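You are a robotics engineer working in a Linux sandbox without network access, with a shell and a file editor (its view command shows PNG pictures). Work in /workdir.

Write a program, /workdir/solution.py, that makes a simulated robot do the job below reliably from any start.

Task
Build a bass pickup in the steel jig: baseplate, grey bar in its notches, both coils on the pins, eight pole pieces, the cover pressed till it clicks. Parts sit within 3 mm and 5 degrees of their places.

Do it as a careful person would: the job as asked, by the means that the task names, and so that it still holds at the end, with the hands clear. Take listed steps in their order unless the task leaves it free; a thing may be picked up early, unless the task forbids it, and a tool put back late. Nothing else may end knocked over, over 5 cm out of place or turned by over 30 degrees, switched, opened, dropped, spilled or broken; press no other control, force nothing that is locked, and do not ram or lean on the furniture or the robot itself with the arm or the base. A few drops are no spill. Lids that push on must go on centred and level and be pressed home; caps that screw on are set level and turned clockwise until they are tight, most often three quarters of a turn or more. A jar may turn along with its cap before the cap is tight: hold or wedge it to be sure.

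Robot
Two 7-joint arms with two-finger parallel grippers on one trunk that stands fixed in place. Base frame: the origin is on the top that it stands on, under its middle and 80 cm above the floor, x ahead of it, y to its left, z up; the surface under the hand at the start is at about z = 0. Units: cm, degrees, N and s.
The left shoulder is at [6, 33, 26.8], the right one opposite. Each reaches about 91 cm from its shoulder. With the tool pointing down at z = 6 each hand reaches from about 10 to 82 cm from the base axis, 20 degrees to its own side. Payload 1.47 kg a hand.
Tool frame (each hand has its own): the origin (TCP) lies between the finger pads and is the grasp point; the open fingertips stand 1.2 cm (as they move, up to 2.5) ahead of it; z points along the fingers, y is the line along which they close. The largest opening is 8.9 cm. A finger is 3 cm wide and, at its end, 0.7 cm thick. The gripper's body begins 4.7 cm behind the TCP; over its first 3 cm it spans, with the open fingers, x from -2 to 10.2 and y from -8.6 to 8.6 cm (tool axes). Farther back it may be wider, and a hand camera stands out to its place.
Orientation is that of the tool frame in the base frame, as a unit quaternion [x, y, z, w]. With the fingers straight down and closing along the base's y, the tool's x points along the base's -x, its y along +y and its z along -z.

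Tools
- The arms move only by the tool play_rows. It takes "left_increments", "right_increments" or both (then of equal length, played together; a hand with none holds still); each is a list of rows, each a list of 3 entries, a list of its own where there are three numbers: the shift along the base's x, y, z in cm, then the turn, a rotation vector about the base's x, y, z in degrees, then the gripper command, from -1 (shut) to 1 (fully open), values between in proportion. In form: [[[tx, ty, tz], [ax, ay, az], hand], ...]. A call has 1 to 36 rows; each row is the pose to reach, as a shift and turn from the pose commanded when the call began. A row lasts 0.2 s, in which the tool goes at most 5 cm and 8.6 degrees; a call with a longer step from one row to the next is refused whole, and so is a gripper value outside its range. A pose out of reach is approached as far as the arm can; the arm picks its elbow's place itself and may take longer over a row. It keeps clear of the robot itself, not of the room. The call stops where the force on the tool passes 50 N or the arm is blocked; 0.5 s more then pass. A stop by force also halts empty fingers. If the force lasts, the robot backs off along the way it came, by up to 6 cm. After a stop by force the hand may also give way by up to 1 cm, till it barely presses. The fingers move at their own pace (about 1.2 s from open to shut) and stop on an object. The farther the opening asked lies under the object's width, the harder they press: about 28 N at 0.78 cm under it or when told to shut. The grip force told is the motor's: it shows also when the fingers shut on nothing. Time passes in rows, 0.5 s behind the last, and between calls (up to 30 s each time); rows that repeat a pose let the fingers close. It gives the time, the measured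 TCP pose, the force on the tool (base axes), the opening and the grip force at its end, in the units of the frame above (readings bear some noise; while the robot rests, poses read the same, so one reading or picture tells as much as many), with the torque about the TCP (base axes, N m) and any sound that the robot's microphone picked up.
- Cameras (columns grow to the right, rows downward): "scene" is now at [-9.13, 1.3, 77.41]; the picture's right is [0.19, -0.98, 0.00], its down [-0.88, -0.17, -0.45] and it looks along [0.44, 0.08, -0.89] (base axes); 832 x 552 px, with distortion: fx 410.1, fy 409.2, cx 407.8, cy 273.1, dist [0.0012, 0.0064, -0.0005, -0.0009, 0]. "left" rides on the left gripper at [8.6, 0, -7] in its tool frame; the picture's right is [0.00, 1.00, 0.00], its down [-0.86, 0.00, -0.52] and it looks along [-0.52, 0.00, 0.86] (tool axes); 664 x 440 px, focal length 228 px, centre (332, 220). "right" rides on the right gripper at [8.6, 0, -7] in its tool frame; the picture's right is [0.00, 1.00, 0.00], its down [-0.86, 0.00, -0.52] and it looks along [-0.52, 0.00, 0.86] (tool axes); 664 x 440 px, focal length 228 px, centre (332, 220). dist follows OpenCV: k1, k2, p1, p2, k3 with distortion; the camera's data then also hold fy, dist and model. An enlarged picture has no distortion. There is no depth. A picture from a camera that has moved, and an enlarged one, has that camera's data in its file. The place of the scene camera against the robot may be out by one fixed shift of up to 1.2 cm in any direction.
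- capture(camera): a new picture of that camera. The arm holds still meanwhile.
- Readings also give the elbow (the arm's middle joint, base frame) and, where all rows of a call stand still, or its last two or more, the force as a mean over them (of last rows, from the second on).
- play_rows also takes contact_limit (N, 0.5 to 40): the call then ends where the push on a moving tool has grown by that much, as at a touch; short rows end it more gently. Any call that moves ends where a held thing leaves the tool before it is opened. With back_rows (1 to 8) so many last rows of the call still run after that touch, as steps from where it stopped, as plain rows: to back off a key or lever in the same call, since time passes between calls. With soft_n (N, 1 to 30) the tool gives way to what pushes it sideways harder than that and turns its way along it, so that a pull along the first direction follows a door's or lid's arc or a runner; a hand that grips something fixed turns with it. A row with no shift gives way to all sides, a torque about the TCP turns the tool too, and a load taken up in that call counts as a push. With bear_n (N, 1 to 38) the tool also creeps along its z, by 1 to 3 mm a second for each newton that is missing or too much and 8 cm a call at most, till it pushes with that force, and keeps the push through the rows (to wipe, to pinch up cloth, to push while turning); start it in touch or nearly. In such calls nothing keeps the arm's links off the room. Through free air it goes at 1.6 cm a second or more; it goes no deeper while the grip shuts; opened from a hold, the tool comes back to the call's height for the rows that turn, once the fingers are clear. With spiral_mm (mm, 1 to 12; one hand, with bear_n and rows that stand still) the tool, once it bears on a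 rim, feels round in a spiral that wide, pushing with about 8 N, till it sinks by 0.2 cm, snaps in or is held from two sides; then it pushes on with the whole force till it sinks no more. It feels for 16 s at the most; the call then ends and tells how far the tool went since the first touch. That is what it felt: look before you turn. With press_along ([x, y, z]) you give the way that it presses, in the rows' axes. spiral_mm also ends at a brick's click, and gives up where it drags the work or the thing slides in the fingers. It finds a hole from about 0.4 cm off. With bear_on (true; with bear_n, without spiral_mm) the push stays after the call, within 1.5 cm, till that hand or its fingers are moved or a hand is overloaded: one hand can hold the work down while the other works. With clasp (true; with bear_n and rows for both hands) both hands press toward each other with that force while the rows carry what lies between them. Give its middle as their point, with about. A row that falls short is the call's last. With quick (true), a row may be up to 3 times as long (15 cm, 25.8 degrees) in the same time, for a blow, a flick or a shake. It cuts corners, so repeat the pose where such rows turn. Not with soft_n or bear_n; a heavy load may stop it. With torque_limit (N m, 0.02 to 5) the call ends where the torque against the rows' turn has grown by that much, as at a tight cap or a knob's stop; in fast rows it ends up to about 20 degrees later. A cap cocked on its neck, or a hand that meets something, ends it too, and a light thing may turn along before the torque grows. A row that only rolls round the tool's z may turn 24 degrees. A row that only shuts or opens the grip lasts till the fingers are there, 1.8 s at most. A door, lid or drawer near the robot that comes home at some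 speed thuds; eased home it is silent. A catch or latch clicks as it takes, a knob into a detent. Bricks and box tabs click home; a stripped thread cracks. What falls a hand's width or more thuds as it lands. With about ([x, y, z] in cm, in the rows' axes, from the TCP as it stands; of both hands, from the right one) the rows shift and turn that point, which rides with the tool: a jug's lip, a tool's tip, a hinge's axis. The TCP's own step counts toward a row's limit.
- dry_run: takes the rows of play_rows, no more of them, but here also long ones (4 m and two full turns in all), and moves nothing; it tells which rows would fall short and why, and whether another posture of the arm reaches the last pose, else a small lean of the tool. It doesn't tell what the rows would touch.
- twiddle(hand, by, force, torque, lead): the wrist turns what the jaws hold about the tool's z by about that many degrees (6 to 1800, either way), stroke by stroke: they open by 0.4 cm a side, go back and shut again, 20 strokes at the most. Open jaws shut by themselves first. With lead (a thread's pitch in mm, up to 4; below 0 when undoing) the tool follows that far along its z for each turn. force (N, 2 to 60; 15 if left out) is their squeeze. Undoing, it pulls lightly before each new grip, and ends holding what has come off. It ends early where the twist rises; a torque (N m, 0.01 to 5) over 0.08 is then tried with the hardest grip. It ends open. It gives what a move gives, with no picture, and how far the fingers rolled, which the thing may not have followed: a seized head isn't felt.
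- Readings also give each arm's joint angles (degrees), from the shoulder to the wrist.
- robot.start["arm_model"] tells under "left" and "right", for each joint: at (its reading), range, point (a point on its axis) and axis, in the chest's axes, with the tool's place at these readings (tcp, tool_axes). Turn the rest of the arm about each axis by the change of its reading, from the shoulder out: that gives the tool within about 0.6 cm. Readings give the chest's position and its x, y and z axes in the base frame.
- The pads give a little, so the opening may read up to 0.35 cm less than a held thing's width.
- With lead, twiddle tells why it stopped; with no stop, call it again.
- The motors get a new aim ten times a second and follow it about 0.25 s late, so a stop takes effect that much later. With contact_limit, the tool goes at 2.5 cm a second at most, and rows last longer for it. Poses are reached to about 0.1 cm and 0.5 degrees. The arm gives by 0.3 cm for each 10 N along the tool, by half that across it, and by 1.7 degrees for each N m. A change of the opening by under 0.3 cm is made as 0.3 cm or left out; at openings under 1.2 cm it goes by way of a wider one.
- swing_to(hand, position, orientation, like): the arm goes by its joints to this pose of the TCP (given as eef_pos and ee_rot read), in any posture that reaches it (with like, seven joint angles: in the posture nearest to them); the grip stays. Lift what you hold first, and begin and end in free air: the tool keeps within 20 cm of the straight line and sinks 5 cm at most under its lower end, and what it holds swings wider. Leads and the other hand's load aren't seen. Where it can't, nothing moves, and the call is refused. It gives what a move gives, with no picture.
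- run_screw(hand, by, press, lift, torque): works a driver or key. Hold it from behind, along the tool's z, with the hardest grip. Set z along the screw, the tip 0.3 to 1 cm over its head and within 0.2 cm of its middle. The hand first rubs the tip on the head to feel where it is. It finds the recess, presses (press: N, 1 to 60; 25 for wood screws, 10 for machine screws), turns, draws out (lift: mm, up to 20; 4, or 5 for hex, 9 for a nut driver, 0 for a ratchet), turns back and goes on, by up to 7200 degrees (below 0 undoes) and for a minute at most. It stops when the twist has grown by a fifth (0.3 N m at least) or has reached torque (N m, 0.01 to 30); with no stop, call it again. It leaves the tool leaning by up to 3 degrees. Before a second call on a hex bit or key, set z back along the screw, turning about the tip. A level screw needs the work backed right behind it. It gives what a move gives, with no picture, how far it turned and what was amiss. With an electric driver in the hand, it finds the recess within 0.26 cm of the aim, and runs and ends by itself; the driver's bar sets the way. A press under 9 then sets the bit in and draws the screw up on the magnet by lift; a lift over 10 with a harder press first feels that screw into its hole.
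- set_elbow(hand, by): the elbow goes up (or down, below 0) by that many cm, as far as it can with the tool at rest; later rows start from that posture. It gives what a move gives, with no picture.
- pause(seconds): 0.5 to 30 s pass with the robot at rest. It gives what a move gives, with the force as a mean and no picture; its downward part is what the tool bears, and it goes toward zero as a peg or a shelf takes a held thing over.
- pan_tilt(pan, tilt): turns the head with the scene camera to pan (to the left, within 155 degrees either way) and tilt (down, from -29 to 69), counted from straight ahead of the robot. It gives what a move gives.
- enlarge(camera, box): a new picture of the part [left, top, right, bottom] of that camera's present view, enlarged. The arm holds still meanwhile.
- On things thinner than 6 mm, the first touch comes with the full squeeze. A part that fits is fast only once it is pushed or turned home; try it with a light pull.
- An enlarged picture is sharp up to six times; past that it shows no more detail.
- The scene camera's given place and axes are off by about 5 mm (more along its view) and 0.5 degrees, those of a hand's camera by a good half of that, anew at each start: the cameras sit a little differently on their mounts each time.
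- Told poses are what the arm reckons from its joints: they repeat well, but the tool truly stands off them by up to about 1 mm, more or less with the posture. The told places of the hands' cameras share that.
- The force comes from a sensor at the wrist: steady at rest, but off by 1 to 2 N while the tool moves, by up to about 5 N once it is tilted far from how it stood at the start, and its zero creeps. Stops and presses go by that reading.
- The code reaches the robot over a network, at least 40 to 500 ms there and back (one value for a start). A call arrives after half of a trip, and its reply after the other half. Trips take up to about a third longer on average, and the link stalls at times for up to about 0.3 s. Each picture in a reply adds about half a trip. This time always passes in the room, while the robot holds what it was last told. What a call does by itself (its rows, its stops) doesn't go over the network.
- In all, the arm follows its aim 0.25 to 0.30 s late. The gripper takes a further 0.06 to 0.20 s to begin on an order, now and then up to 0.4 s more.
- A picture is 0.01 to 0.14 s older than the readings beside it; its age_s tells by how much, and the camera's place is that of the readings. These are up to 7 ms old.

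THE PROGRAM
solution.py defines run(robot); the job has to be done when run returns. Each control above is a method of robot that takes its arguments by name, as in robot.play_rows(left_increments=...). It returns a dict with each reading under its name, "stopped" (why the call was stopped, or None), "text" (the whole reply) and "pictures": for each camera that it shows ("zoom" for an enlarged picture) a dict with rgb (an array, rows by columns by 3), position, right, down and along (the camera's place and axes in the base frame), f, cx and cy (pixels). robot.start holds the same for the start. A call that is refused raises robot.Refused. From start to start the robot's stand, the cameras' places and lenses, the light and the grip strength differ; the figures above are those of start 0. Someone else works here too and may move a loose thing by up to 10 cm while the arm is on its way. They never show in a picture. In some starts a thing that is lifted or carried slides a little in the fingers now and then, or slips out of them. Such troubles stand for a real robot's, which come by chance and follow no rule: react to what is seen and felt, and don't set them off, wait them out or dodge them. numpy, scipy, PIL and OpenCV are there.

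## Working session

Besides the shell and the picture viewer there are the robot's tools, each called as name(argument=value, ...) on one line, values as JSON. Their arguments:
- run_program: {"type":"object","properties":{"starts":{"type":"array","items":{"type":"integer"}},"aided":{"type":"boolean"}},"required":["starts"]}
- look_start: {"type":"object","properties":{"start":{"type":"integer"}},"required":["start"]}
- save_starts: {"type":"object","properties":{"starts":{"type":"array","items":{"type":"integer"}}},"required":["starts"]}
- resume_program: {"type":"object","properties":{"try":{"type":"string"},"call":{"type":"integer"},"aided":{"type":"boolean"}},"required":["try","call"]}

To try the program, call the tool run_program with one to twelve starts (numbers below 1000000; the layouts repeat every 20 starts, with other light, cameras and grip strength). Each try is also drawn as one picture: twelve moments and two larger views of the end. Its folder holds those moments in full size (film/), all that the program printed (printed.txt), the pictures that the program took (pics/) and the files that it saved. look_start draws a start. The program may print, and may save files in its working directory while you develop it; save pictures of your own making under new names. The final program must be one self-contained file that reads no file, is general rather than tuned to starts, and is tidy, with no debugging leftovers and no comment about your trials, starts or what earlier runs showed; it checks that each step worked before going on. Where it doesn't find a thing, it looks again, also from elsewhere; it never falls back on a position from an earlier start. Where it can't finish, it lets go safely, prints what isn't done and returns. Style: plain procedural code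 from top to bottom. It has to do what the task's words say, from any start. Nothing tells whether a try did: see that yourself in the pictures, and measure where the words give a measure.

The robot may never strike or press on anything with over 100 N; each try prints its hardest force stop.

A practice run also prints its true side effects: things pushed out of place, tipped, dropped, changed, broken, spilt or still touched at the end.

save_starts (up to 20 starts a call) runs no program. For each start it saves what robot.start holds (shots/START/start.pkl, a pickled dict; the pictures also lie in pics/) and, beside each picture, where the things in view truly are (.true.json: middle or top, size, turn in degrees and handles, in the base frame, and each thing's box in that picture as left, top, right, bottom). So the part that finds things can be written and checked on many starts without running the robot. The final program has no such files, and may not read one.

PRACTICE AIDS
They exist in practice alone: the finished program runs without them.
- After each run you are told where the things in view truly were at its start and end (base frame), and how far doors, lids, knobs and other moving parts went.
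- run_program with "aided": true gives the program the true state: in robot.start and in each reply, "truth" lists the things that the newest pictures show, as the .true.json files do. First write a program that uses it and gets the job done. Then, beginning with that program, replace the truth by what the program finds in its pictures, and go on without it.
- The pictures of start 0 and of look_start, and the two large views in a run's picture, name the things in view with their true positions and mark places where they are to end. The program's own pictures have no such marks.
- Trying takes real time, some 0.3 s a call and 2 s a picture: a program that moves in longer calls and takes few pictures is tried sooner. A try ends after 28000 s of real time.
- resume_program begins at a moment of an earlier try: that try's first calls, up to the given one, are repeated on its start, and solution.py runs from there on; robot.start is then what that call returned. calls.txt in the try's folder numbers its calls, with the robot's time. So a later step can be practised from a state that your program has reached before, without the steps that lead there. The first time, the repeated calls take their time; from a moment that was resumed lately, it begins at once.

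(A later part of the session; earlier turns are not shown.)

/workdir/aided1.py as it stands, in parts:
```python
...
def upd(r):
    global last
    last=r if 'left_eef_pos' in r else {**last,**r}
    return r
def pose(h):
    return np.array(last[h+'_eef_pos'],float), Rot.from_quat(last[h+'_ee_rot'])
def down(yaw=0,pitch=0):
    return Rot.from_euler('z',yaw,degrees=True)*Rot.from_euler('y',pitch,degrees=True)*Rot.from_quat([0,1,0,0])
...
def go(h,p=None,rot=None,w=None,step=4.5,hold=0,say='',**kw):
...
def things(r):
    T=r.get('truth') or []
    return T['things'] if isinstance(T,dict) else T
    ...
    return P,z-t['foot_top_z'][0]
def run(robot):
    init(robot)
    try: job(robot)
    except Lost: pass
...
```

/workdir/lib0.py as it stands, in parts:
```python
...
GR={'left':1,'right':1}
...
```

View /workdir/v/a.png

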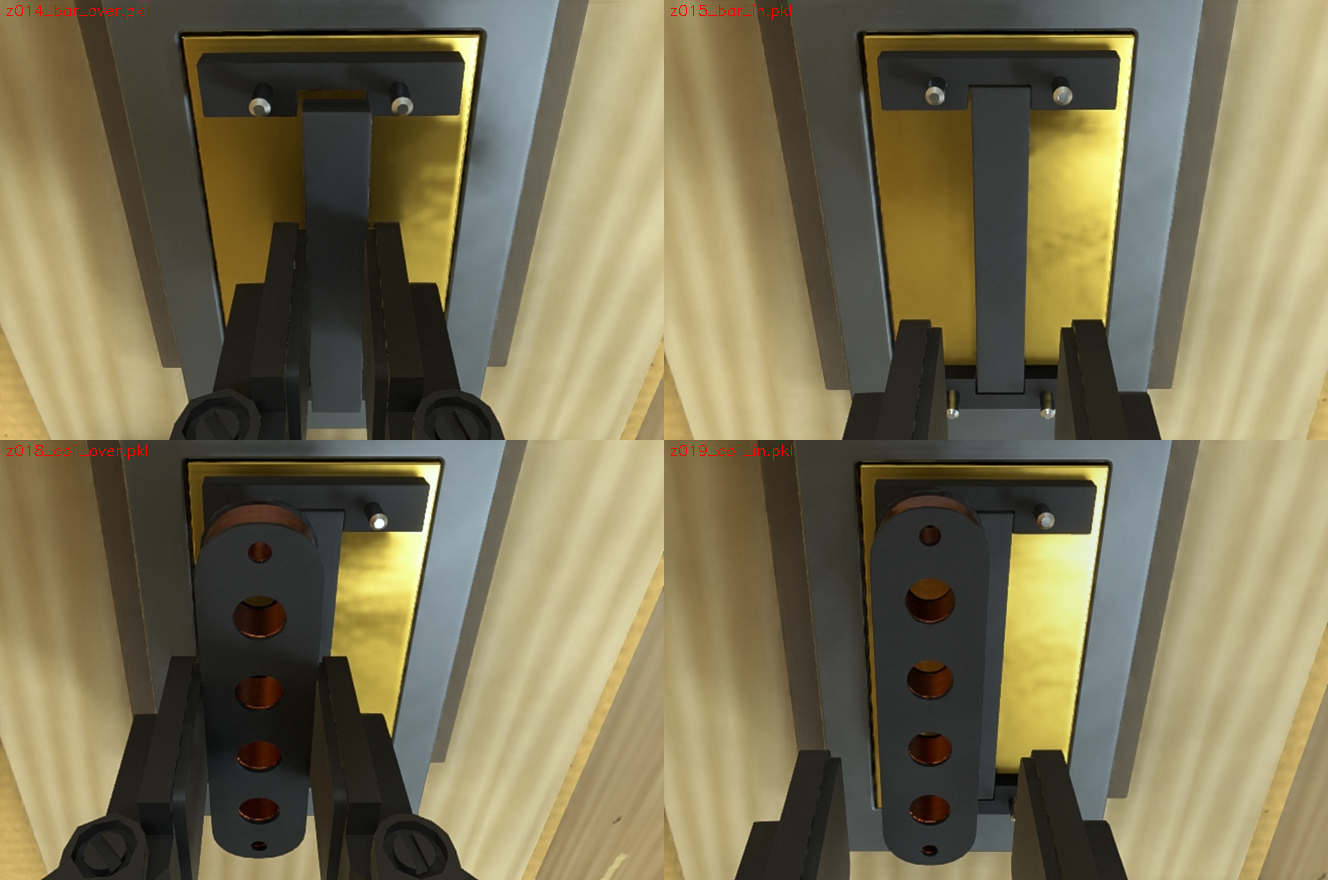

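```bash
cd /workdir && python3 - <<'E'
s=open('aided1.py').read()
open('lib1.py','w').write(s[:s.index('def run(robot)')])
E
cat lib1.py > solution.py && cat >> solution.py <<'E'
import io,contextlib
def q(*a,**k):
    with contextlib.redirect_stdout(io.StringIO()): return go(*a,**k)
def run(robot):
    global R,last
    R=robot; upd(robot.pause(seconds=.5))
    AIM[h]=(np.array([29.45,3.5,8.51]),down(90)); GR[h]=2*1.4/8.9-1
    for dx,dy in [(0,0),(0,.05),(0,.1),(0,.15),(0,.2),(0,.25),(0,.1),(.05,.1),(.1,.1),(.15,.1),(.2,.1),(.05,.1),(-.05,.1),(-.1,.1),(-.15,.1),(0,-.05),(0,-.1)]:
        q(h,(29.45+dx,3.5+dy,8.6),hold=1); a=pose(h)[0]
        r=q(h,(29.45+dx,3.5+dy,7.8),step=.05,contact_limit=3); b,rot=pose(h)
        print(dx,dy,a,b,np.round((rot*down(90).inv()).as_rotvec(degrees=True),2),bool(r['stopped']),r['left_wrist_force'],r['left_ft_torque'],[(t['name'][-5:],t['centre'],t['tilt']) for t in things(r) if t['name'][-5:] in ('plate',' coil')])
        q(h,(*AIM[h][0][:2],8.6),step=.3)
E
```

```text
(no output)
```

resume_program(try="011_start1", call=69, aided=true)

```text
start 1: the program ran to its end; ended at 206 s after 52 calls; force stops 0; side effects: bp coil1 is still touched; picture: runs/012_start1/film.png
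truly, at the start (base frame, cm): brass baseplate middle [34.7, 26.5, 2.5], turned -90.0 degrees; grey bar middle [20.8, 26.5, 2.6], turned -90.0 degrees; copper coil middle [26.7, 26.5, 2.2], turned -90.0 degrees; copper coil middle [31.7, 16.0, 2.2], turned 0.0 degrees; pole piece middle [20.7, -9.0, 2.7], turned -90.0 degrees; pole piece middle [20.7, -13.2, 2.7], turned -90.0 degrees; pole piece middle [20.7, -17.4, 2.7], turned -90.0 degrees; pole piece middle [20.7, -21.6, 2.7], turned -90.0 degrees; pole piece middle [24.9, -9.0, 2.7], turned -90.0 degrees; pole piece middle [24.9, -13.2, 2.7], turned -90.0 degrees; pole piece middle [24.9, -17.4, 2.7], turned -90.0 degrees; pole piece middle [24.9, -21.6, 2.7], turned -90.0 degrees; black pickup cover middle [33.0, -10.0, 2.7], turned 0.0 degrees; steel threaded insert middle [42.5, -10.0, 1.0], turned -70.0 degrees; long hex key middle [42.6, -23.6, 1.4], turned -12.0 degrees; black neck bolt middle [45.0, 29.0, 4.0], turned -98.0 degrees
truly, at the end (base frame, cm): brass baseplate middle [28.2, 3.5, 4.3], turned -90.0 degrees; grey bar middle [28.2, 3.5, 4.1], turned -90.0 degrees; copper coil middle [26.7, 26.5, 2.2], turned -90.0 degrees; copper coil middle [29.4, 3.3, 6.2], turned -90.0 degrees; pole piece middle [20.7, -9.0, 2.7], turned -90.0 degrees; pole piece middle [20.7, -13.2, 2.7], turned -90.0 degrees; pole piece middle [20.7, -17.4, 2.7], turned -90.0 degrees; pole piece middle [20.7, -21.6, 2.7], turned -90.0 degrees; pole piece middle [24.9, -9.0, 2.7], turned -90.0 degrees; pole piece middle [24.9, -13.2, 2.7], turned -90.0 degrees; pole piece middle [24.9, -17.4, 2.7], turned -90.0 degrees; pole piece middle [24.9, -21.6, 2.7], turned -90.0 degrees; black pickup cover middle [33.0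, -10.0, 2.7], turned 0.0 degrees; steel pickup jig middle [28.2, 3.5, 2.7], turned -90.0 degrees; pickup assembly board middle [28.2, 3.5, 2.3], turned -90.0 degrees; cardboard sheet middle [33.8, 3.0, 0.2], turned -89.0 degrees
truly, parts that move: left bench drawer slides from 0 (shut) to 340 (open) mm: 0 at the start, 0 to 0 on the way, 0 at the end
9.48  3.7   7.86] [-0.24 -0.08  0.16] False [-0.6, -2.8, 0.4] [-0.03, -0.08, -0.01] [('plate', [28.1, 3.6, 4.3], 0), (' coil', [26.7, 26.5, 2.2], 0), (' coil', [29.4, 3.6, 5.5], 0)]
0 0.1 [29.44  3.55  8.57] [29.41  3.61  7.86] [-0.   -0.16  0.16] False [-0.4, -0.1, -0.5] [0.0, -0.07, -0.01] [('plate', [28.1, 3.5, 4.3], 0), (' coil', [26.7, 26.5, 2.2], 0), (' coil', [29.4, 3.5, 5.5], 0)]
0.05 0.1 [29.52  3.64  8.64] [29.49  3.59  7.8 ] [-0.   -0.    0.16] False [-0.7, -0.2, -0.7] [0.02, -0.11, -0.01] [('plate', [28.2, 3.5, 4.3], 0), (' coil', [26.7, 26.5, 2.2], 0), (' coil', [29.4, 3.5, 5.5], 0)]
0.1 0.1 [29.58  3.63  8.55] [29.56  3.63  7.82] [-0.   -0.    0.16] False [-0.3, -0.4, -0.5] [0.05, -0.04, 0.0] [('plate', [28.2, 3.5, 4.3], 0), (' coil', [26.7, 26.5, 2.2], 0), (' coil', [29.5, 3.5, 5.5], 0)]
0.15 0.1 [29.57  3.6   8.57] [29.6   3.61  7.79] [-0.   -0.    0.16] False [-0.6, -0.5, -0.1] [0.07, -0.08, -0.01] [('plate', [28.2, 3.5, 4.3], 0), (' coil', [26.7, 26.5, 2.2], 0), (' coil', [29.5, 3.5, 5.4], 0)]
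0.2 0.1 [29.68  3.66  8.62] [29.69  3.64  8.2 ] [-0.   -0.    0.16] True [-0.6, -0.6, -0.3] [0.1, -0.08, -0.01] [('plate', [28.2, 3.5, 4.3], 0), (' coil', [26.7, 26.5, 2.2], 0), (' coil', [29.6, 3.5, 5.8], 0)]
0.05 0.1 [29.57  3.58  8.6 ] [29.5   3.58  8.12] [-0.   -0.16  0.16] True [-0.3, -0.3, 0.7] [0.09, -0.11, -0.02] [('plate', [28.2, 3.5, 4.3], 0), (' coil', [26.7, 26.5, 2.2], 0), (' coil', [29.4, 3.5, 5.8], 0)]
-0.05 0.1 [29.36  3.59  8.62] [29.39  3.58  8.18] [-0.   -0.    0.16] True [-0.6, -0.2, 0.2] [0.04, -0.09, -0.01] [('plate', [28.2, 3.5, 4.3], 0), (' coil', [26.7, 26.5, 2.2], 0), (' coil', [29.3, 3.5, 5.8], 0)]
-0.1 0.1 [29.38  3.61  8.59] [29.36  3.61  8.21] [-0.   -0.    0.16] True [-0.5, -0.7, 0.6] [0.11, -0.07, -0.01] [('plate', [28.2, 3.5, 4.3], 0), (' coil', [26.7, 26.5, 2.2], 0), (' coil', [29.3, 3.5, 5.8], 0)]
-0.15 0.1 [29.25  3.61  8.58] [29.29  3.6   8.19] [-0.   -0.    0.16] True [-0.3, -0.3, 0.4] [0.02, -0.06, -0.02] [('plate', [28.2, 3.5, 4.3], 0), (' coil', [26.7, 26.5, 2.2], 0), (' coil', [29.2, 3.5, 5.9], 0)]
0 -0.05 [29.43  3.48  8.57] [29.46  3.48  8.21] [-0.   -0.    0.16] True [-0.5, -0.7, 0.6] [0.1, -0.06, -0.01] [('plate', [28.2, 3.5, 4.3], 0), (' coil', [26.7, 26.5, 2.2], 0), (' coil', [29.4, 3.4, 5.9], 0)]
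0 -0.1 [29.44  3.39  8.58] [29.47  3.4   8.19] [-0.   -0.    0.16] True [-0.5, -0.6, 0.5] [0.1, -0.05, -0.01] [('plate', [28.2, 3.5, 4.3], 0), (' coil', [26.7, 26.5, 2.2], 0), (' coil', [29.4, 3.3, 5.8], 0)]
```

```bash
cd /workdir && cut -c1-130 runs/012_start1/printed.txt
```

```text
0 0 [29.47  3.49  8.63] [29.48  3.49  8.2 ] [-0.   -0.    0.08] True [-0.4, -0.5, 0.1] [0.09, -0.05, 0.0] [('plate', [28.2, 3.5, 4
0 0.05 [29.45  3.5   8.57] [29.46  3.58  7.86] [-0.   -0.    0.08] False [-0.5, -0.4, -0.8] [0.06, -0.1, 0.0] [('plate', [28.2, 3.
0 0.1 [29.44  3.62  8.57] [29.46  3.62  7.78] [-0.   -0.    0.08] False [-0.2, -0.3, -0.6] [0.03, -0.05, -0.02] [('plate', [28.2, 
0 0.15 [29.42  3.67  8.61] [29.43  3.66  7.79] [-0.   -0.    0.08] False [-0.1, -0.2, -0.6] [0.02, -0.05, 0.0] [('plate', [28.1, 3
0 0.2 [29.45  3.73  8.6 ] [29.44  3.68  7.85] [-0.   -0.    0.08] False [-0.1, -0.2, -0.9] [0.02, -0.02, -0.02] [('plate', [28.1, 
0 0.25 [29.42  3.81  8.62] [29.48  3.7   7.86] [-0.24 -0.08  0.16] False [-0.6, -2.8, 0.4] [-0.03, -0.08, -0.01] [('plate', [28.1,
0 0.1 [29.44  3.55  8.57] [29.41  3.61  7.86] [-0.   -0.16  0.16] False [-0.4, -0.1, -0.5] [0.0, -0.07, -0.01] [('plate', [28.1, 3
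0.05 0.1 [29.52  3.64  8.64] [29.49  3.59  7.8 ] [-0.   -0.    0.16] False [-0.7, -0.2, -0.7] [0.02, -0.11, -0.01] [('plate', [28.
0.1 0.1 [29.58  3.63  8.55] [29.56  3.63  7.82] [-0.   -0.    0.16] False [-0.3, -0.4, -0.5] [0.05, -0.04, 0.0] [('plate', [28.2, 
0.15 0.1 [29.57  3.6   8.57] [29.6   3.61  7.79] [-0.   -0.    0.16] False [-0.6, -0.5, -0.1] [0.07, -0.08, -0.01] [('plate', [28.
0.2 0.1 [29.68  3.66  8.62] [29.69  3.64  8.2 ] [-0.   -0.    0.16] True [-0.6, -0.6, -0.3] [0.1, -0.08, -0.01] [('plate', [28.2, 
0.05 0.1 [29.57  3.58  8.6 ] [29.5   3.58  8.12] [-0.   -0.16  0.16] True [-0.3, -0.3, 0.7] [0.09, -0.11, -0.02] [('plate', [28.2,
-0.05 0.1 [29.36  3.59  8.62] [29.39  3.58  8.18] [-0.   -0.    0.16] True [-0.6, -0.2, 0.2] [0.04, -0.09, -0.01] [('plate', [28.2
-0.1 0.1 [29.38  3.61  8.59] [29.36  3.61  8.21] [-0.   -0.    0.16] True [-0.5, -0.7, 0.6] [0.11, -0.07, -0.01] [('plate', [28.2,
-0.15 0.1 [29.25  3.61  8.58] [29.29  3.6   8.19] [-0.   -0.    0.16] True [-0.3, -0.3, 0.4] [0.02, -0.06, -0.02] [('plate', [28.2
0 -0.05 [29.43  3.48  8.57] [29.46  3.48  8.21] [-0.   -0.    0.16] True [-0.5, -0.7, 0.6] [0.1, -0.06, -0.01] [('plate', [28.2, 3
0 -0.1 [29.44  3.39  8.58] [29.47  3.4   8.19] [-0.   -0.    0.16] True [-0.5, -0.6, 0.5] [0.1, -0.05, -0.01] [('plate', [28.2, 3.
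```

```bash
cd /workdir && cat lib1.py > solution.py && cat >> solution.py <<'E'
import io,contextlib
def q(*a,**k):
    with contextlib.redirect_stdout(io.StringIO()): return go(*a,**k)
def run(robot):
    global R,last
    R=robot; upd(robot.pause(seconds=.5))
    AIM[h]=(np.array([29.45,3.5,8.51]),down(90)); GR[h]=2*1.4/8.9-1
    for dx,dy,mm in [(0,-.05,2),(.25,.1,3),(-.15,.3,3),(0,.4,4)]:
        q(h,(29.45+dx,3.5+dy,8.6),down(90),hold=1); a=pose(h)[0]
        r=q(h,(29.45+dx,3.5+dy,7.8),step=.05,contact_limit=3); b,rot=pose(h)
        print(dx,dy,a,b,bool(r['stopped']),r['t'])
        r=upd(R.play_rows(left_increments=[[[0,0,0],[0,0,0],GR[h]]]*2,bear_n=8,spiral_mm=mm)); b,rot=pose(h)
        print('  ',r['t'],b,np.round((rot*down(90).inv()).as_rotvec(degrees=True),2),r['stopped'],r['text'].split('\n')[-1],r['left_wrist_force'],[(t['name'][-5:],t['centre'],t['tilt']) for t in things(r) if t['name'][-5:] in ('plate',' coil')])
        AIM[h]=pose(h)
        q(h,(*AIM[h][0][:2],8.6),step=.3)
E
```

```text
(no output)
```

resume_program(try="011_start1", call=69, aided=true)

```text
start 1: the program ran to its end; ended at 147 s after 17 calls; force stops 0; side effects: bp coil1 is still touched; picture: runs/013_start1/film.png
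truly, at the start (base frame, cm): brass baseplate middle [34.7, 26.5, 2.5], turned -90.0 degrees; grey bar middle [20.8, 26.5, 2.6], turned -90.0 degrees; copper coil middle [26.7, 26.5, 2.2], turned -90.0 degrees; copper coil middle [31.7, 16.0, 2.2], turned 0.0 degrees; pole piece middle [20.7, -9.0, 2.7], turned -90.0 degrees; pole piece middle [20.7, -13.2, 2.7], turned -90.0 degrees; pole piece middle [20.7, -17.4, 2.7], turned -90.0 degrees; pole piece middle [20.7, -21.6, 2.7], turned -90.0 degrees; pole piece middle [24.9, -9.0, 2.7], turned -90.0 degrees; pole piece middle [24.9, -13.2, 2.7], turned -90.0 degrees; pole piece middle [24.9, -17.4, 2.7], turned -90.0 degrees; pole piece middle [24.9, -21.6, 2.7], turned -90.0 degrees; black pickup cover middle [33.0, -10.0, 2.7], turned 0.0 degrees; steel threaded insert middle [42.5, -10.0, 1.0], turned -70.0 degrees; long hex key middle [42.6, -23.6, 1.4], turned -12.0 degrees; black neck bolt middle [45.0, 29.0, 4.0], turned -98.0 degrees
truly, at the end (base frame, cm): brass baseplate middle [28.2, 3.5, 4.3], turned -90.0 degrees; grey bar middle [28.1, 3.6, 4.1], turned -90.0 degrees; copper coil middle [26.7, 26.5, 2.2], turned -90.0 degrees; copper coil middle [29.4, 3.5, 6.3], turned -90.0 degrees; pole piece middle [20.7, -9.0, 2.7], turned -90.0 degrees; pole piece middle [20.7, -13.2, 2.7], turned -90.0 degrees; pole piece middle [20.7, -17.4, 2.7], turned -90.0 degrees; pole piece middle [20.7, -21.6, 2.7], turned -90.0 degrees; pole piece middle [24.9, -9.0, 2.7], turned -90.0 degrees; pole piece middle [24.9, -13.2, 2.7], turned -90.0 degrees; pole piece middle [24.9, -17.4, 2.7], turned -90.0 degrees; pole piece middle [24.9, -21.6, 2.7], turned -90.0 degrees; black pickup cover middle [33.0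, -10.0, 2.7], turned 0.0 degrees; steel pickup jig middle [28.2, 3.5, 2.7], turned -90.0 degrees; pickup assembly board middle [28.2, 3.5, 2.3], turned -90.0 degrees; cardboard sheet middle [33.8, 3.0, 0.2], turned -89.0 degrees
0 -0.05 [29.45  3.49  8.64] [29.48  3.47  8.2 ] True 111.5
   115.6 [29.53  3.64  7.39] [0.24 0.24 0.08] stopped in row 2 (left hand): it sank and bears again, or is held from two sides; the commanded pose is now the measured one stopped in row 2 (left hand): it sank and bears again, or is held from two sides; the commanded pose is now the measured one [-0.6, -0.3, 0.1] [('plate', [28.2, 3.5, 4.3], 0), (' coil', [26.7, 26.5, 2.2], 0), (' coil', [29.4, 3.5, 5.0], 0)]
0.25 0.1 [29.76  3.55  8.63] [29.74  3.53  8.22] True 121.2
   125.4 [29.52  3.66  7.36] [ 0.16 -0.    0.32] stopped in row 2 (left hand): it sank and bears again, or is held from two sides; the commanded pose is now the measured one stopped in row 2 (left hand): it sank and bears again, or is held from two sides; the commanded pose is now the measured one [-0.3, 0.4, 1.3] [('plate', [28.2, 3.5, 4.3], 0), (' coil', [26.7, 26.5, 2.2], 0), (' coil', [29.4, 3.5, 5.0], 0)]
-0.15 0.3 [29.36  3.75  8.61] [29.33  3.74  8.19] True 131.7
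   134.3 [29.46  3.64  7.39] [ 0.16 -0.    0.08] stopped in row 2 (left hand): it sank and bears again, or is held from two sides; the commanded pose is now the measured one stopped in row 2 (left hand): it sank and bears again, or is held from two sides; the commanded pose is now the measured one [0.2, -0.1, 0.6] [('plate', [28.2, 3.5, 4.3], 0), (' coil', [26.7, 26.5, 2.2], 0), (' coil', [29.4, 3.6, 5.0], 0)]
0 0.4 [29.42  3.86  8.59] [29.43  3.84  8.19] True 140.0
   145.1 [29.5   3.61  7.37] [ 0.08 -0.08  0.  ] stopped in row 2 (left hand): it sank and bears again, or is held from two sides; the commanded pose is now the measured one stopped in row 2 (left hand): it sank and bears again, or is held from two sides; the commanded pose is now the measured one [-0.6, 0.5, 1.4] [('plate', [28.2, 3.5, 4.3], 0), (' coil', [26.7, 26.5, 2.2], 0), (' coil', [29.4, 3.5, 5.0], 0)]
```

```bash
cd /workdir && cat > aided2.py <<'E'
import numpy as np, cv2, json, pickle
from scipy.spatial.transform import Rotation as Rot
R=None; last=None; AIM={}; GR={'left':1,'right':1}; TR={}
F=None
def log(*a): print(*a,file=F,flush=True)
KNOWN={}
HELD=[None]
def things(r):
    T=r.get('truth') or []
    return T['things'] if isinstance(T,dict) else T
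def watch(r):
    for t in things(r):
        c=np.array(t['centre']); L=KNOWN.setdefault(t['name'],[])
        if t['name']==HELD[0] and np.linalg.norm(c[:2]-pose(h)[0][:2])<1.5: L.append(c); continue
        if not any(np.linalg.norm(c-k)<.5 for k in L):
            if L and (t['name'] not in ('pole piece','copper coil') or r.get('t',0)>14): print('EVENT new place',r.get('t'),t['name'],t['centre'],t['yaw'],t['tilt'],'hand',pose(h)[0])
            L.append(c)
def upd(r):
    global last
    last=r if 'left_eef_pos' in r else {**last,**r}
    watch(last)
    return r
def pose(h):
    return np.array(last[h+'_eef_pos'],float), Rot.from_quat(last[h+'_ee_rot'])
def down(yaw=0,pitch=0):
    return Rot.from_euler('z',yaw,degrees=True)*Rot.from_euler('y',pitch,degrees=True)*Rot.from_quat([0,1,0,0])
def ext(w): return 2.52-5.75+np.sqrt(5.75**2-((w-1.6)/2)**2)
def init(robot):
    global R,F
    F=open('log.txt','w')
    R=robot; upd(robot.start)
    for h in GR: AIM[h]=pose(h)
def go(h,p=None,rot=None,w=None,step=4.5,hold=0,say='',**kw):
    p0,r0=AIM[h]
    if rot is None: rot=r0
    p=p0 if p is None else np.array(p,float)
    if w is not None: GR[h]=float(np.clip(2*w/8.9-1,-1,1))
    d=p-p0; a=(rot*r0.inv()).as_rotvec(degrees=True)
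    n=int(max(1,np.ceil(np.linalg.norm(d)/step),np.ceil(np.linalg.norm(a)/8)))
    rows=[[(d*k/n).tolist(),(a*k/n).tolist(),GR[h]] for k in range(1,n+1)]
    rows+= [rows[-1]]*hold
    r=upd(R.play_rows(**{h+'_increments':rows},**kw))
    m,q=pose(h)
    AIM[h]=(p,rot)
    if r['stopped'] and np.linalg.norm(d)>0:
        AIM[h]=(p0+d*((m-p0)@d)/(d@d),rot)
    if np.linalg.norm(m-AIM[h][0])>.5: AIM[h]=(m,q); print('   SHORT',say,p,m)
    extra=[l for l in r['text'].split('\n') if 'sound' in l or 'click' in l or 'thud' in l or 'heard' in l]
    if extra: print(r['t'],say,extra)
    log(f"{r['t']:.0f}",say,h,np.round(p,2),'->',m,(r['stopped'] or '')[:70],'F',r[h+'_wrist_force'],'w',r[h+'_gripper_width'],r[h+'_finger_force'],np.round(r[h+'_joint angles']).astype(int),extra)
    return r
def swing(h,p,rot,like):
    r=upd(R.swing_to(hand=h,position=list(map(float,p)),orientation=rot.as_quat().tolist(),like=like))
    AIM[h]=(np.array(p,float),rot); log('swing',r[h+'_eef_pos'],r[h+'_joint angles'],r['stopped'])
def proj(c,P):
    d=np.array(P,float)-c['position']
    z=d@c['along']
    return np.array([c['cx']+c['f']*(d@c['right'])/z, c['cy']+c['f']*(d@c['down'])/z]).T
def camof(h):
    p,r=pose(h)
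    return dict(position=p+r.apply([8.6,0,-7]),right=r.apply([0,1,0]),down=r.apply([-.8556,0,-.5176]),along=r.apply([-.5176,0,.8556]),f=228,cx=332,cy=220)
LOG=[]
def zoom(h,P,size,tag=''):
    c=camof(h); P=np.array(P,float)
    pts=P+np.array([[i,j,k] for i in (-.5,.5) for j in (-.5,.5) for k in (-.5,.5)])*size
    uv=proj(c,pts); lo=uv.min(0); hi=uv.max(0); m=(lo+hi)/2
    a=min(332,max((hi-lo)[0]/2,(hi-lo)[1]/2*664/440,55)); b=a*440/664
    m=np.clip(m,[a,b],[664-a,440-b])
    box=[int(m[0]-a),int(m[1]-b),int(m[0]+a),int(m[1]+b)]
    r=upd(R.enlarge(camera=h,box=box))
    z=r['pictures']['zoom']
    LOG.append(dict(tag=tag,hand=h,pos=last[h+'_eef_pos'],rot=last[h+'_ee_rot'],width=last[h+'_gripper_width'],q=last[h+'_joint angles'],pic=z,truth=r.get('truth')))
    pickle.dump(LOG[-1],open(f'z{len(LOG):03d}_{tag}.pkl','wb'))
    log('      ',tag,[(t['name'].split()[-1],t['centre'],t['yaw'],t['tilt']) for t in things(r) if np.linalg.norm(np.array(t['centre'])-P)<3])
    return z
NORMAL=[30,-10,-10,140,0,50,-70]; FLIP=[87,-26,-72,135,150,-56,-56]
h='left'
def near(name,P,r=None):
    c=[t for t in things(r or last) if t['name']==name]
    return min(c,key=lambda t:np.linalg.norm(np.array(t['centre'])[:len(P)]-P)) if c else None
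class Lost(Exception): pass
OFF=[None]
def carry(name,p,rot=None,**kw):
    r=go(h,p,rot,**kw)
    m,q=pose(h); t=near(name,m-[0,0,2.5])
    if r['stopped'] and 'left the tool' in r['stopped']:
        HELD[0]=None
        upd(R.pause(seconds=3)); print('EVENT lost',r['t'],name,'at',m,'going to',np.round(p,1)); go(h,(*m[:2],14)); upd(R.capture(camera='scene')); upd(R.capture(camera=h)); zoom(h,(*m[:2],2),(16,16,2),'lost')
        raise Lost()
    if t:
        o=q.inv().apply(np.array(t['centre'])-m); log('        in hand',np.round(o,2),t['yaw'],t['tilt'])
        if OFF[0] is not None and (np.linalg.norm(o-OFF[0][0])>.24 or abs(t['tilt']-OFF[0][1])>2): print('EVENT slid',r['t'],name,kw.get('say'),np.round(o-OFF[0][0],2),'tilt',t['tilt'],'w',r[h+'_gripper_width'],r[h+'_finger_force'])
        OFF[0]=(o,t['tilt'])
    return r
def pick(name,P,wopen,w,depth,top,size,tag,pics=True,yawlo=45,touch=False):
    P=np.array(P,float)
    t=near(name,P); yaw=90
    for k in range(4):
        if t and name!='pole piece' and np.linalg.norm(t['centre'][:2]-P)<1: yaw=(t['yaw']-yawlo)%180+yawlo
        go(h,(*P,max(pose(h)[0][2],9.5)),down(yaw),w=wopen); go(h,(*P,9.5))
        zoom(h,(*P,top-.5),size,tag+'_pre'); 
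        t=near(name,P,LOG[-1])
        if t is None or np.linalg.norm(t['centre'][:2]-P)>.4:
            go(h,(*P,18)); rr=upd(R.capture(camera=h)); t=near(name,P,rr); zoom(h,(*P,2),(24,24,2),'moved')
            print('EVENT moved',name,P,[(t['centre'],t['yaw'],t['tilt']) for t in things(rr) if t['name']==name]); 
            if name=='pole piece' or t is None: raise Lost()
            P=np.array(t['centre'][:2]); continue
        y2=(t['yaw']-yawlo)%180+yawlo
        if name=='pole piece' or abs(y2-yaw)<.5: break
    P=np.array(t['centre'][:2]); top=t['foot_top_z'][1] if not touch else top
    HELD[0]=name
    if touch:
        go(h,(*P,4.1)); go(h,(*P,3),step=.12,contact_limit=2.5,say='touch')
        z=pose(h)[0][2]-ext(wopen)+ext(w)+.02; go(h,(*P,z))
    else:
        z=top-depth+ext(w); go(h,(*P,z),step=1)
    go(h,w=max(0,w-1),hold=2,say='grip')
    if abs(last[h+'_gripper_width']-w)>.3: print('EVENT missed',name,near(name,P)); raise Lost()
    if pics: zoom(h,(*P,top-.5),size,tag+'_grip')
    m,q=pose(h); t=near(name,P); OFF[0]=(q.inv().apply(np.array(t['centre'])-m),t['tilt'])
    return P,z-t['foot_top_z'][0]
def spiral(mm,n=8,say=''):
    z=pose(h)[0][2]
    r=upd(R.play_rows(left_increments=[[[0,0,0],[0,0,0],GR[h]]]*2,bear_n=n,spiral_mm=mm))
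    print('spiral',say,round(z-pose(h)[0][2],2),pose(h)[0]-AIM[h][0],(r['stopped'] or '')[28:90],[l for l in r['text'].split('\n') if 'sound' in l or 'click' in l or 'heard' in l])
    AIM[h]=(pose(h)[0],AIM[h][1])
def free(w):
    go(h,w=w,hold=2,say='open'); m=pose(h)[0]; go(h,(*m[:2],11.5)); HELD[0]=None
def run(robot):
    init(robot)
    T=things(robot.start)
    dy=[t for t in T if t['name']=='brass baseplate'][0]['centre'][1]-31.5
    J=np.array([28.2,8.5+dy]); D=down(90)
    go('right',(44,J[1]-30,55))
    swing(h,(*J,30),D,NORMAL); upd(R.capture(camera=h)); zoom(h,(*J,2),(24,64,2),'survey')
    go(h,(*J,11),D)
    for yaw in (0,90,180,270,180):
        go(h,(*J,11),down(yaw)); zoom(h,(*J,3.3),(9.4,15,1.5),'calib')
    go(h,(*J,11),D)
    n='brass baseplate'
    for k in range(3):
      try:
        P,o=pick(n,(34.7,31.5+dy),6.6,5.6,0,3,(6.6,11.2,1.8),'plate',touch=True)
        carry(n,(*P,o+4.4),step=1); carry(n,(*J,o+4.4),D,step=2); zoom(h,(*J,4),(9.4,15,2),'plate_over')
        carry(n,(*J,o+3.3),step=.1,contact_limit=3,say='set')
        free(6.6); zoom(h,(*J,4),(9.4,15,2),'plate_in'); break
      except Lost: free(6.6)
    n='grey bar'; S=(34.5,31.5+dy)
    go(h,(33,27+dy,18)); swing(h,(33,27+dy,18),down(-90),FLIP); upd(R.capture(camera=h))
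    try:
        P,o=pick(n,(20.8,31.5+dy),3,1.2,.5,2.9,(4,9.5,1),'bar',yawlo=-135)
        carry(n,(*P,o+3.4),step=1); carry(n,(*S,o+3.4),down(-90),step=2); carry(n,(*S,o+1.2),step=.12,contact_limit=3)
    except Lost: pass
    free(3); go(h,(*S,18),down(-90)); swing(h,(*S,18),D,NORMAL); upd(R.capture(camera=h))
    for k in range(2):
      try:
        P,o=pick(n,S,3,1.2,.5,2.2,(4,9.5,1),'bar')
        carry(n,(*P,o+5.7),step=1); carry(n,(*J,o+5.7),D,step=2); carry(n,(*J,o+4.6),step=1); zoom(h,(*J,4.2),(6.6,11.2,1.8),'bar_over')
        carry(n,(*J,o+3.2),step=.1,contact_limit=3,say='set')
        if pose(h)[0][2]-o>4.: spiral(3,say='bar')
        free(2); zoom(h,(*J,4),(6.6,11.2,1.8),'bar_in'); break
      except Lost: free(3)
    n='copper coil'
    for P,dx,dep in (((31.7,21+dy),1.25,.8),((26.7,31.5+dy),-1.25,.45)):
      try:
        upd(R.capture(camera=h))
        P,o=pick(n,P,4,2.4,dep,2.9,(10.5,4,1.4) if dx>0 else (4,10.5,1.4),'coil')
        Q=J+[dx+.04,.08]
        carry(n,(*P,o+6.3),step=1); carry(n,(*Q,o+6.3),D,step=2); carry(n,(*Q,o+5.8),step=1); zoom(h,(*J,5.5),(6.6,11.2,3),'coil_over')
        carry(n,(*Q,o+3.8),step=.1,contact_limit=5,say='set')
        if pose(h)[0][2]-o>4.95: spiral(3,say='coil')
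        free(3.2); zoom(h,(*J,5),(6.6,11.2,2.6),'coil_in')
      except Lost: free(4)
    k=0; n='pole piece'
    for px,hx in ((24.9,1.25),(20.7,-1.25)):
        for py,hy in zip((-4,-8.2,-12.4,-16.6),(2.85,.95,-.95,-2.85)):
          try:
            Q=J+[hx+.04,hy+.05]; k+=1
            P,o=pick(n,(px,py+dy),2.2,.95,.9,3.8,(3,3,2),'pole',pics=k in (1,5,8))
            carry(n,(*P,o+6.3),step=1); carry(n,(*Q,o+6.3),step=2); zoom(h,(*Q,6.5),(4,4,4),'pole_over')
            carry(n,(*Q,o+4.),step=.1,contact_limit=4,say='set')
            if pose(h)[0][2]-o>5.2: spiral(3,say='pole')
            free(2)
            if k in (1,4,8): zoom(h,(*J,5),(6.6,11.2,2.6),'pole_in')
          except Lost: free(2)
    n='black pickup cover'; upd(R.capture(camera=h))
    try:
        P,o=pick(n,(33,-5+dy),6.5,5.6,1.2,3.8,(11,6.6,2.4),'cover')
        Q=J+[.03,.12]
        carry(n,(*P,o+6.4),step=1); carry(n,(*Q,o+6.4),D,step=2); zoom(h,(*J,6),(7,12,5),'cover_over')
        r=carry(n,(*Q,o+3.3),step=.1,contact_limit=5,say='set'); zoom(h,(*J,5),(7,12,3),'cover_set'); print('cover bottom',pose(h)[0][2]-o)
        if pose(h)[0][2]-o>4.5: spiral(3,say='cover')
        r=carry(n,(*AIM[h][0][:2],o+2.8),step=.1,contact_limit=30,say='press'); print('cover bottom',pose(h)[0][2]-o,r[h+'_wrist_force'])
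        free(7); zoom(h,(*J,5),(7,12,3),'cover_in')
    except Lost: free(7)
    print('END',[(t['name'].split()[-1],np.round(np.array(t['centre'])-[*J,0],1).tolist(),t['tilt']) for t in things(last) if np.linalg.norm(t['centre'][:2]-J)<6][:14])
E
cp aided2.py solution.py
```

```text
(no output)
```

run_program(starts=[1,2,3], aided=true)

```text
start 1: the program ran to its end; ended at 366 s after 212 calls; force stops 0; side effects: none; picture: runs/014_start1/film.png
truly, at the start (base frame, cm): brass baseplate middle [34.7, 26.5, 2.5], turned -90.0 degrees; grey bar middle [20.8, 26.5, 2.6], turned -90.0 degrees; copper coil middle [26.7, 26.5, 2.2], turned -90.0 degrees; copper coil middle [31.7, 16.0, 2.2], turned 0.0 degrees; pole piece middle [20.7, -9.0, 2.7], turned -90.0 degrees; pole piece middle [20.7, -13.2, 2.7], turned -90.0 degrees; pole piece middle [20.7, -17.4, 2.7], turned -90.0 degrees; pole piece middle [20.7, -21.6, 2.7], turned -90.0 degrees; pole piece middle [24.9, -9.0, 2.7], turned -90.0 degrees; pole piece middle [24.9, -13.2, 2.7], turned -90.0 degrees; pole piece middle [24.9, -17.4, 2.7], turned -90.0 degrees; pole piece middle [24.9, -21.6, 2.7], turned -90.0 degrees; black pickup cover middle [33.0, -10.0, 2.7], turned 0.0 degrees; steel threaded insert middle [42.5, -10.0, 1.0], turned -70.0 degrees; long hex key middle [42.6, -23.6, 1.4], turned -12.0 degrees; black neck bolt middle [45.0, 29.0, 4.0], turned -98.0 degrees
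truly, at the end (base frame, cm): brass baseplate middle [28.3, 3.3, 4.3], turned -90.0 degrees; grey bar middle [28.3, 3.2, 4.1], turned -90.0 degrees; copper coil middle [27.0, 3.3, 5.0], turned -90.0 degrees; copper coil middle [29.6, 3.3, 5.0], turned -90.0 degrees; pole piece middle [27.0, 6.1, 4.9], turned -90.0 degrees; pole piece middle [27.0, 4.3, 4.9], turned -90.0 degrees; pole piece middle [27.0, 2.4, 4.9], turned -91.0 degrees; pole piece middle [27.0, 0.5, 4.9], turned -90.0 degrees; pole piece middle [29.5, 6.1, 4.9], turned -86.0 degrees; pole piece middle [29.5, 4.2, 4.9], turned -88.0 degrees; pole piece middle [29.5, 2.3, 4.9], turned -90.0 degrees; pole piece middle [29.6, 0.5, 4.9], turned -91.0 degrees; black pickup cover middle [28.3, 3.3, 4.9], turned -90.0 degrees; steel pickup jig middle [28.3, 3.3, 2.7], turned -90.0 degrees; pickup assembly board middle [28.3, 3.4, 2.3], turned -90.0 degrees; cardboard sheet middle [33.8, 2.9, 0.2], turned -89.0 degrees
truly, parts that move: left bench drawer slides from 0 (shut) to 340 (open) mm: 0 at the start, 0 to 0 on the way, 0 at the end; right bench drawer slides from 0 (shut) to 340 (open) mm: 0 at the start, 0 to 0 on the way, 0 at the end
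spiral bar 0.47 [ 0.03  0.16 -0.47] : it sank and bears again, or is held from two sides; the comm []
spiral coil 0.14 [-0.26 -0.04 -0.14]  []
   SHORT  [24.9 -9.   9.5] [24.97 -8.77  9.06]
spiral pole 0.8 [-0.18  0.19 -0.8 ] : it sank and bears again, or is held from two sides; the comm []
spiral pole 1.1 [-0.21 -0.14 -1.1 ] : it sank and bears again, or is held from two sides; the comm []
spiral pole 1.22 [-0.14 -0.24 -1.22] : it sank and bears again, or is held from two sides; the comm []
spiral pole 1.24 [-0.07 -0.21 -1.24] : it sank and bears again, or is held from two sides; the comm []
spiral pole 1.27 [-0.15 -0.08 -1.27] : it sank and bears again, or is held from two sides; the comm []
spiral pole 1.27 [-0.1  -0.14 -1.27] : it sank and bears again, or is held from two sides; the comm []
spiral pole 1.26 [-0.12 -0.29 -1.26] : it sank and bears again, or is held from two sides; the comm []
spiral pole 1.2 [-0.06 -0.06 -1.2 ] : it sank and bears again, or is held from two sides; the comm []
cover bottom 3.879035336788044
   SHORT press [28.23        3.62        5.96096466] [28.36  3.39  6.9 ]
362.8 press ['heard: snap']
cover bottom 3.7390353367880445 [-6.1, 6.6, 23.9]
   SHORT  [28.35  3.41 11.5 ] [28.22  3.56 10.54]
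END [('baseplate', [0.1, -0.2, 4.3], 0), ('bar', [0.1, -0.3, 4.1], 0), ('coil', [-1.2, -0.2, 5.0], 0), ('coil', [1.4, -0.2, 5.0], 0), ('piece', [-1.2, 2.6, 4.9], 0), ('piece', [-1.2, 0.8, 4.9], 0), ('piece', [-1.2, -1.1, 4.9], 0), ('piece', [-1.2, -3.0, 4.9], 0), ('piece', [1.3, 2.6, 4.9], 0), ('piece', [1.3, 0.7, 4.9], 0), ('piece', [1.3, -1.2, 4.9], 0), ('piece', [1.4, -3.0, 4.9], 0), ('cover', [0.1, -0.2, 4.9], 0), ('jig', [0.1, -0.2, 2.7], 0)]

start 2: the program ran to its end; ended at 420 s after 207 calls; force stops 0; side effects: none; picture: runs/014_start2/film.png
truly, at the start (base frame, cm): brass baseplate middle [34.7, 36.5, 2.5], turned -90.0 degrees; copper coil middle [26.7, 36.5, 2.2], turned -90.0 degrees; copper coil middle [31.7, 26.0, 2.2], turned 0.0 degrees; pole piece middle [20.7, 1.0, 2.7], turned -90.0 degrees; pole piece middle [20.7, -3.2, 2.7], turned -90.0 degrees; pole piece middle [20.7, -7.4, 2.7], turned -90.0 degrees; pole piece middle [20.7, -11.6, 2.7], turned -90.0 degrees; pole piece middle [24.9, 1.0, 2.7], turned -90.0 degrees; pole piece middle [24.9, -3.2, 2.7], turned -90.0 degrees; pole piece middle [24.9, -7.4, 2.7], turned -90.0 degrees; pole piece middle [24.9, -11.6, 2.7], turned -90.0 degrees; black pickup cover middle [33.0, 0.0, 2.7], turned 0.0 degrees; black neck bolt middle [45.0, 39.0, 4.0], turned -98.0 degrees; mahogany trial block middle [45.0, 39.0, 1.8], turned -98.0 degrees; steel threaded insert middle [42.5, 0.0, 1.0], turned -70.0 degrees; brass threaded insert middle [45.5, 8.5, 1.0], turned -70.0 degrees
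truly, at the end (base frame, cm): brass baseplate middle [28.4, 13.4, 4.3], turned -90.0 degrees; grey bar middle [28.4, 13.4, 4.1], turned -90.0 degrees; copper coil middle [27.2, 13.5, 5.0], turned -90.0 degrees; copper coil middle [29.6, 13.4, 5.0], turned -90.0 degrees; pole piece middle [27.1, 16.3, 4.9], turned -90.0 degrees; pole piece middle [27.1, 14.5, 4.9], turned -89.0 degrees; pole piece middle [27.1, 12.5, 4.9], turned -90.0 degrees; pole piece middle [27.1, 10.6, 4.9], turned -89.0 degrees; pole piece middle [29.7, 16.3, 4.9], turned -90.0 degrees; pole piece middle [29.6, 14.4, 4.9], turned -90.0 degrees; pole piece middle [29.6, 12.4, 4.9], turned -89.0 degrees; pole piece middle [29.6, 10.6, 4.9], turned -89.0 degrees; black pickup cover middle [28.4, 13.4, 4.9], turned -91.0 degrees; steel pickup jig middle [28.4, 13.4, 2.7], turned -90.0 degrees; pickup assembly board middle [28.4, 13.4, 2.3], turned -90.0 degrees; cardboard sheet middle [33.9, 12.9, 0.2], turned -89.0 degrees
truly, parts that move: left bench drawer slides from 0 (shut) to 340 (open) mm: 0 at the start, 0 to 0 on the way, 0 at the end; right bench drawer slides from 0 (shut) to 340 (open) mm: 0 at the start, 0 to 0 on the way, 0 at the end
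spiral bar 0.57 [-0.01  0.08 -0.57] : it sank and bears again, or is held from two sides; the comm []
spiral coil 0.76 [-0.07 -0.03 -0.76] : it sank and bears again, or is held from two sides; the comm []
spiral coil 0.38 [ 0.04  0.07 -0.38] : it sank and bears again, or is held from two sides; the comm []
spiral pole 1.3 [ 0.1  -0.09 -1.3 ] : it sank and bears again, or is held from two sides; the comm []
cover bottom 5.659035336788044
spiral cover 1.74 [ 0.05 -0.08 -1.74] : it sank and bears again, or is held from two sides; the comm []
   SHORT press [28.28       13.54        5.96096466] [28.4  13.42  6.91]
414.9 press ['heard: snap']
cover bottom 3.7490353367880442 [-7.8, 4.8, 26.1]
   SHORT  [28.37 13.42 11.5 ] [28.22 13.52 10.56]
END [('baseplate', [0.2, -0.1, 4.3], 0), ('bar', [0.2, -0.1, 4.1], 0), ('coil', [-1.0, 0.0, 5.0], 0), ('coil', [1.4, -0.1, 5.0], 0), ('piece', [-1.1, 2.8, 4.9], 0), ('piece', [-1.1, 1.0, 4.9], 0), ('piece', [-1.1, -1.0, 4.9], 0), ('piece', [-1.1, -2.9, 4.9], 0), ('piece', [1.5, 2.8, 4.9], 0), ('piece', [1.4, 0.9, 4.9], 0), ('piece', [1.4, -1.1, 4.9], 0), ('piece', [1.4, -2.9, 4.9], 0), ('cover', [0.2, -0.1, 4.9], 0), ('jig', [0.2, -0.1, 2.7], 0)]

start 3: the program ran to its end; ended at 408 s after 221 calls; force stops 0; side effects: none; picture: runs/014_start3/film.png
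truly, at the start (base frame, cm): brass baseplate middle [34.7, 21.5, 2.5], turned -90.0 degrees; grey bar middle [20.8, 21.5, 2.6], turned -90.0 degrees; copper coil middle [26.7, 21.5, 2.2], turned -90.0 degrees; copper coil middle [31.7, 11.0, 2.2], turned 0.0 degrees; pole piece middle [20.7, -14.0, 2.7], turned -90.0 degrees; pole piece middle [20.7, -18.2, 2.7], turned -90.0 degrees; pole piece middle [20.7, -22.4, 2.7], turned -90.0 degrees; pole piece middle [20.7, -26.6, 2.7], turned -90.0 degrees; pole piece middle [24.9, -14.0, 2.7], turned -90.0 degrees; pole piece middle [24.9, -18.2, 2.7], turned -90.0 degrees; pole piece middle [24.9, -22.4, 2.7], turned -90.0 degrees; pole piece middle [24.9, -26.6, 2.7], turned -90.0 degrees; black pickup cover middle [33.0, -15.0, 2.7], turned 0.0 degrees; steel pickup jig middle [28.2, -1.5, 2.7], turned -90.0 degrees; pencil middle [47.5, 7.0, 0.8], turned -82.0 degrees; cardboard sheet middle [33.8, -2.0, 0.2], turned -89.0 degrees
truly, at the end (base frame, cm): brass baseplate middle [28.2, -1.6, 4.3], turned -90.0 degrees; grey bar middle [28.5, 20.7, 1.9], turned -89.0 degrees; copper coil middle [27.0, -1.6, 5.0], turned -90.0 degrees; copper coil middle [29.5, -1.6, 5.0], turned -90.0 degrees; pole piece middle [27.0, 1.2, 4.9], turned -90.0 degrees; pole piece middle [27.0, -0.7, 4.9], turned -89.0 degrees; pole piece middle [27.0, -2.6, 4.9], turned -90.0 degrees; pole piece middle [27.0, -4.5, 4.9], turned -89.0 degrees; pole piece middle [29.5, 1.3, 4.9], turned -87.0 degrees; pole piece middle [29.5, -0.6, 4.9], turned -89.0 degrees; pole piece middle [29.5, -2.5, 4.9], turned -89.0 degrees; pole piece middle [29.5, -4.5, 4.9], turned -90.0 degrees; black pickup cover middle [28.2, -1.6, 4.9], turned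 -90.0 degrees; steel pickup jig middle [28.3, -1.6, 2.7], turned -90.0 degrees; pickup assembly board middle [28.3, -1.6, 2.3], turned -90.0 degrees; cardboard sheet middle [33.8, -2.1, 0.2], turned -89.0 degrees
truly, parts that move: left bench drawer slides from 0 (shut) to 340 (open) mm: 0 at the start, 0 to 0 on the way, 0 at the end; right bench drawer slides from 0 (shut) to 340 (open) mm: 0 at the start, 0 to 0 on the way, 0 at the end
EVENT new place 87.8 grey bar [29.5, 20.8, 1.9] -90.0 0 hand [34.58 21.51  4.16]
EVENT missed grey bar {'name': 'grey bar', 'centre': [29.5, 20.8, 1.9], 'size': [8.4, 1.2, 0.6], 'yaw': -90.0, 'tilt': 0, 'foot_top_z': [1.6, 2.2]}
EVENT moved grey bar [34.5 21.5] [([29.5, 20.8, 1.9], -90.0, 0)]
EVENT new place 103.2 copper coil [27.8, 21.3, 2.7] -90.0 28 hand [29.78 20.61  4.86]
   SHORT  [29.5        20.8         4.21652069] [29.78 20.61  4.86]
EVENT new place 105.7 copper coil [27.5, 21.3, 2.2] -90.0 0 hand [29.67 20.72  4.53]
EVENT missed grey bar {'name': 'grey bar', 'centre': [29.3, 20.8, 1.9], 'size': [8.4, 1.2, 0.6], 'yaw': -90.0, 'tilt': 0, 'foot_top_z': [1.6, 2.2]}
EVENT new place 110.0 copper coil [26.1, 21.3, 2.2] -90.0 0 hand [29.47 20.91 10.91]
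   SHORT  [29.7  20.71 11.5 ] [29.47 20.91 10.91]
EVENT moved copper coil [26.7 21.5] [([26.1, 21.3, 2.2], -90.0, 0), ([29.5, -1.5, 5.0], -90.0, 0)]
spiral coil 0.45 [-0.2   0.03 -0.45]  []
   SHORT  [26.78 -1.37 11.5 ] [26.27 -1.18 11.02]
spiral pole 1.37 [-0.14  0.09 -1.37] : it sank and bears again, or is held from two sides; the comm []
spiral pole 1.37 [-0.08  0.19 -1.37] : it sank and bears again, or is held from two sides; the comm []
spiral pole 1.37 [ 0.01  0.1  -1.37] : it sank and bears again, or is held from two sides; the comm []
spiral pole 1.28 [-0.22  0.14 -1.28] : it sank and bears again, or is held from two sides; the comm []
spiral pole 1.32 [-0.06  0.16 -1.32] : it sank and bears again, or is held from two sides; the comm []
cover bottom 5.699035336788043
spiral cover 1.66 [-0.14 -0.23 -1.66] : it sank and bears again, or is held from two sides; the comm []
   SHORT press [28.09       -1.61        5.96096466] [28.23 -1.67  6.9 ]
403.3 press ['heard: snap']
cover bottom 3.7390353367880445 [-4.3, 8.4, 23.8]
   SHORT  [28.22 -1.66 11.5 ] [28.09 -1.58 10.55]
END [('baseplate', [0.0, -0.1, 4.3], 0), ('coil', [-1.2, -0.1, 5.0], 0), ('coil', [1.3, -0.1, 5.0], 0), ('piece', [-1.2, 2.7, 4.9], 0), ('piece', [-1.2, 0.8, 4.9], 0), ('piece', [-1.2, -1.1, 4.9], 0), ('piece', [-1.2, -3.0, 4.9], 0), ('piece', [1.3, 2.8, 4.9], 0), ('piece', [1.3, 0.9, 4.9], 0), ('piece', [1.3, -1.0, 4.9], 0), ('piece', [1.3, -3.0, 4.9], 0), ('cover', [0.0, -0.1, 4.9], 0), ('jig', [0.1, -0.1, 2.7], 0), ('board', [0.1, -0.1, 2.3], 0)]
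```

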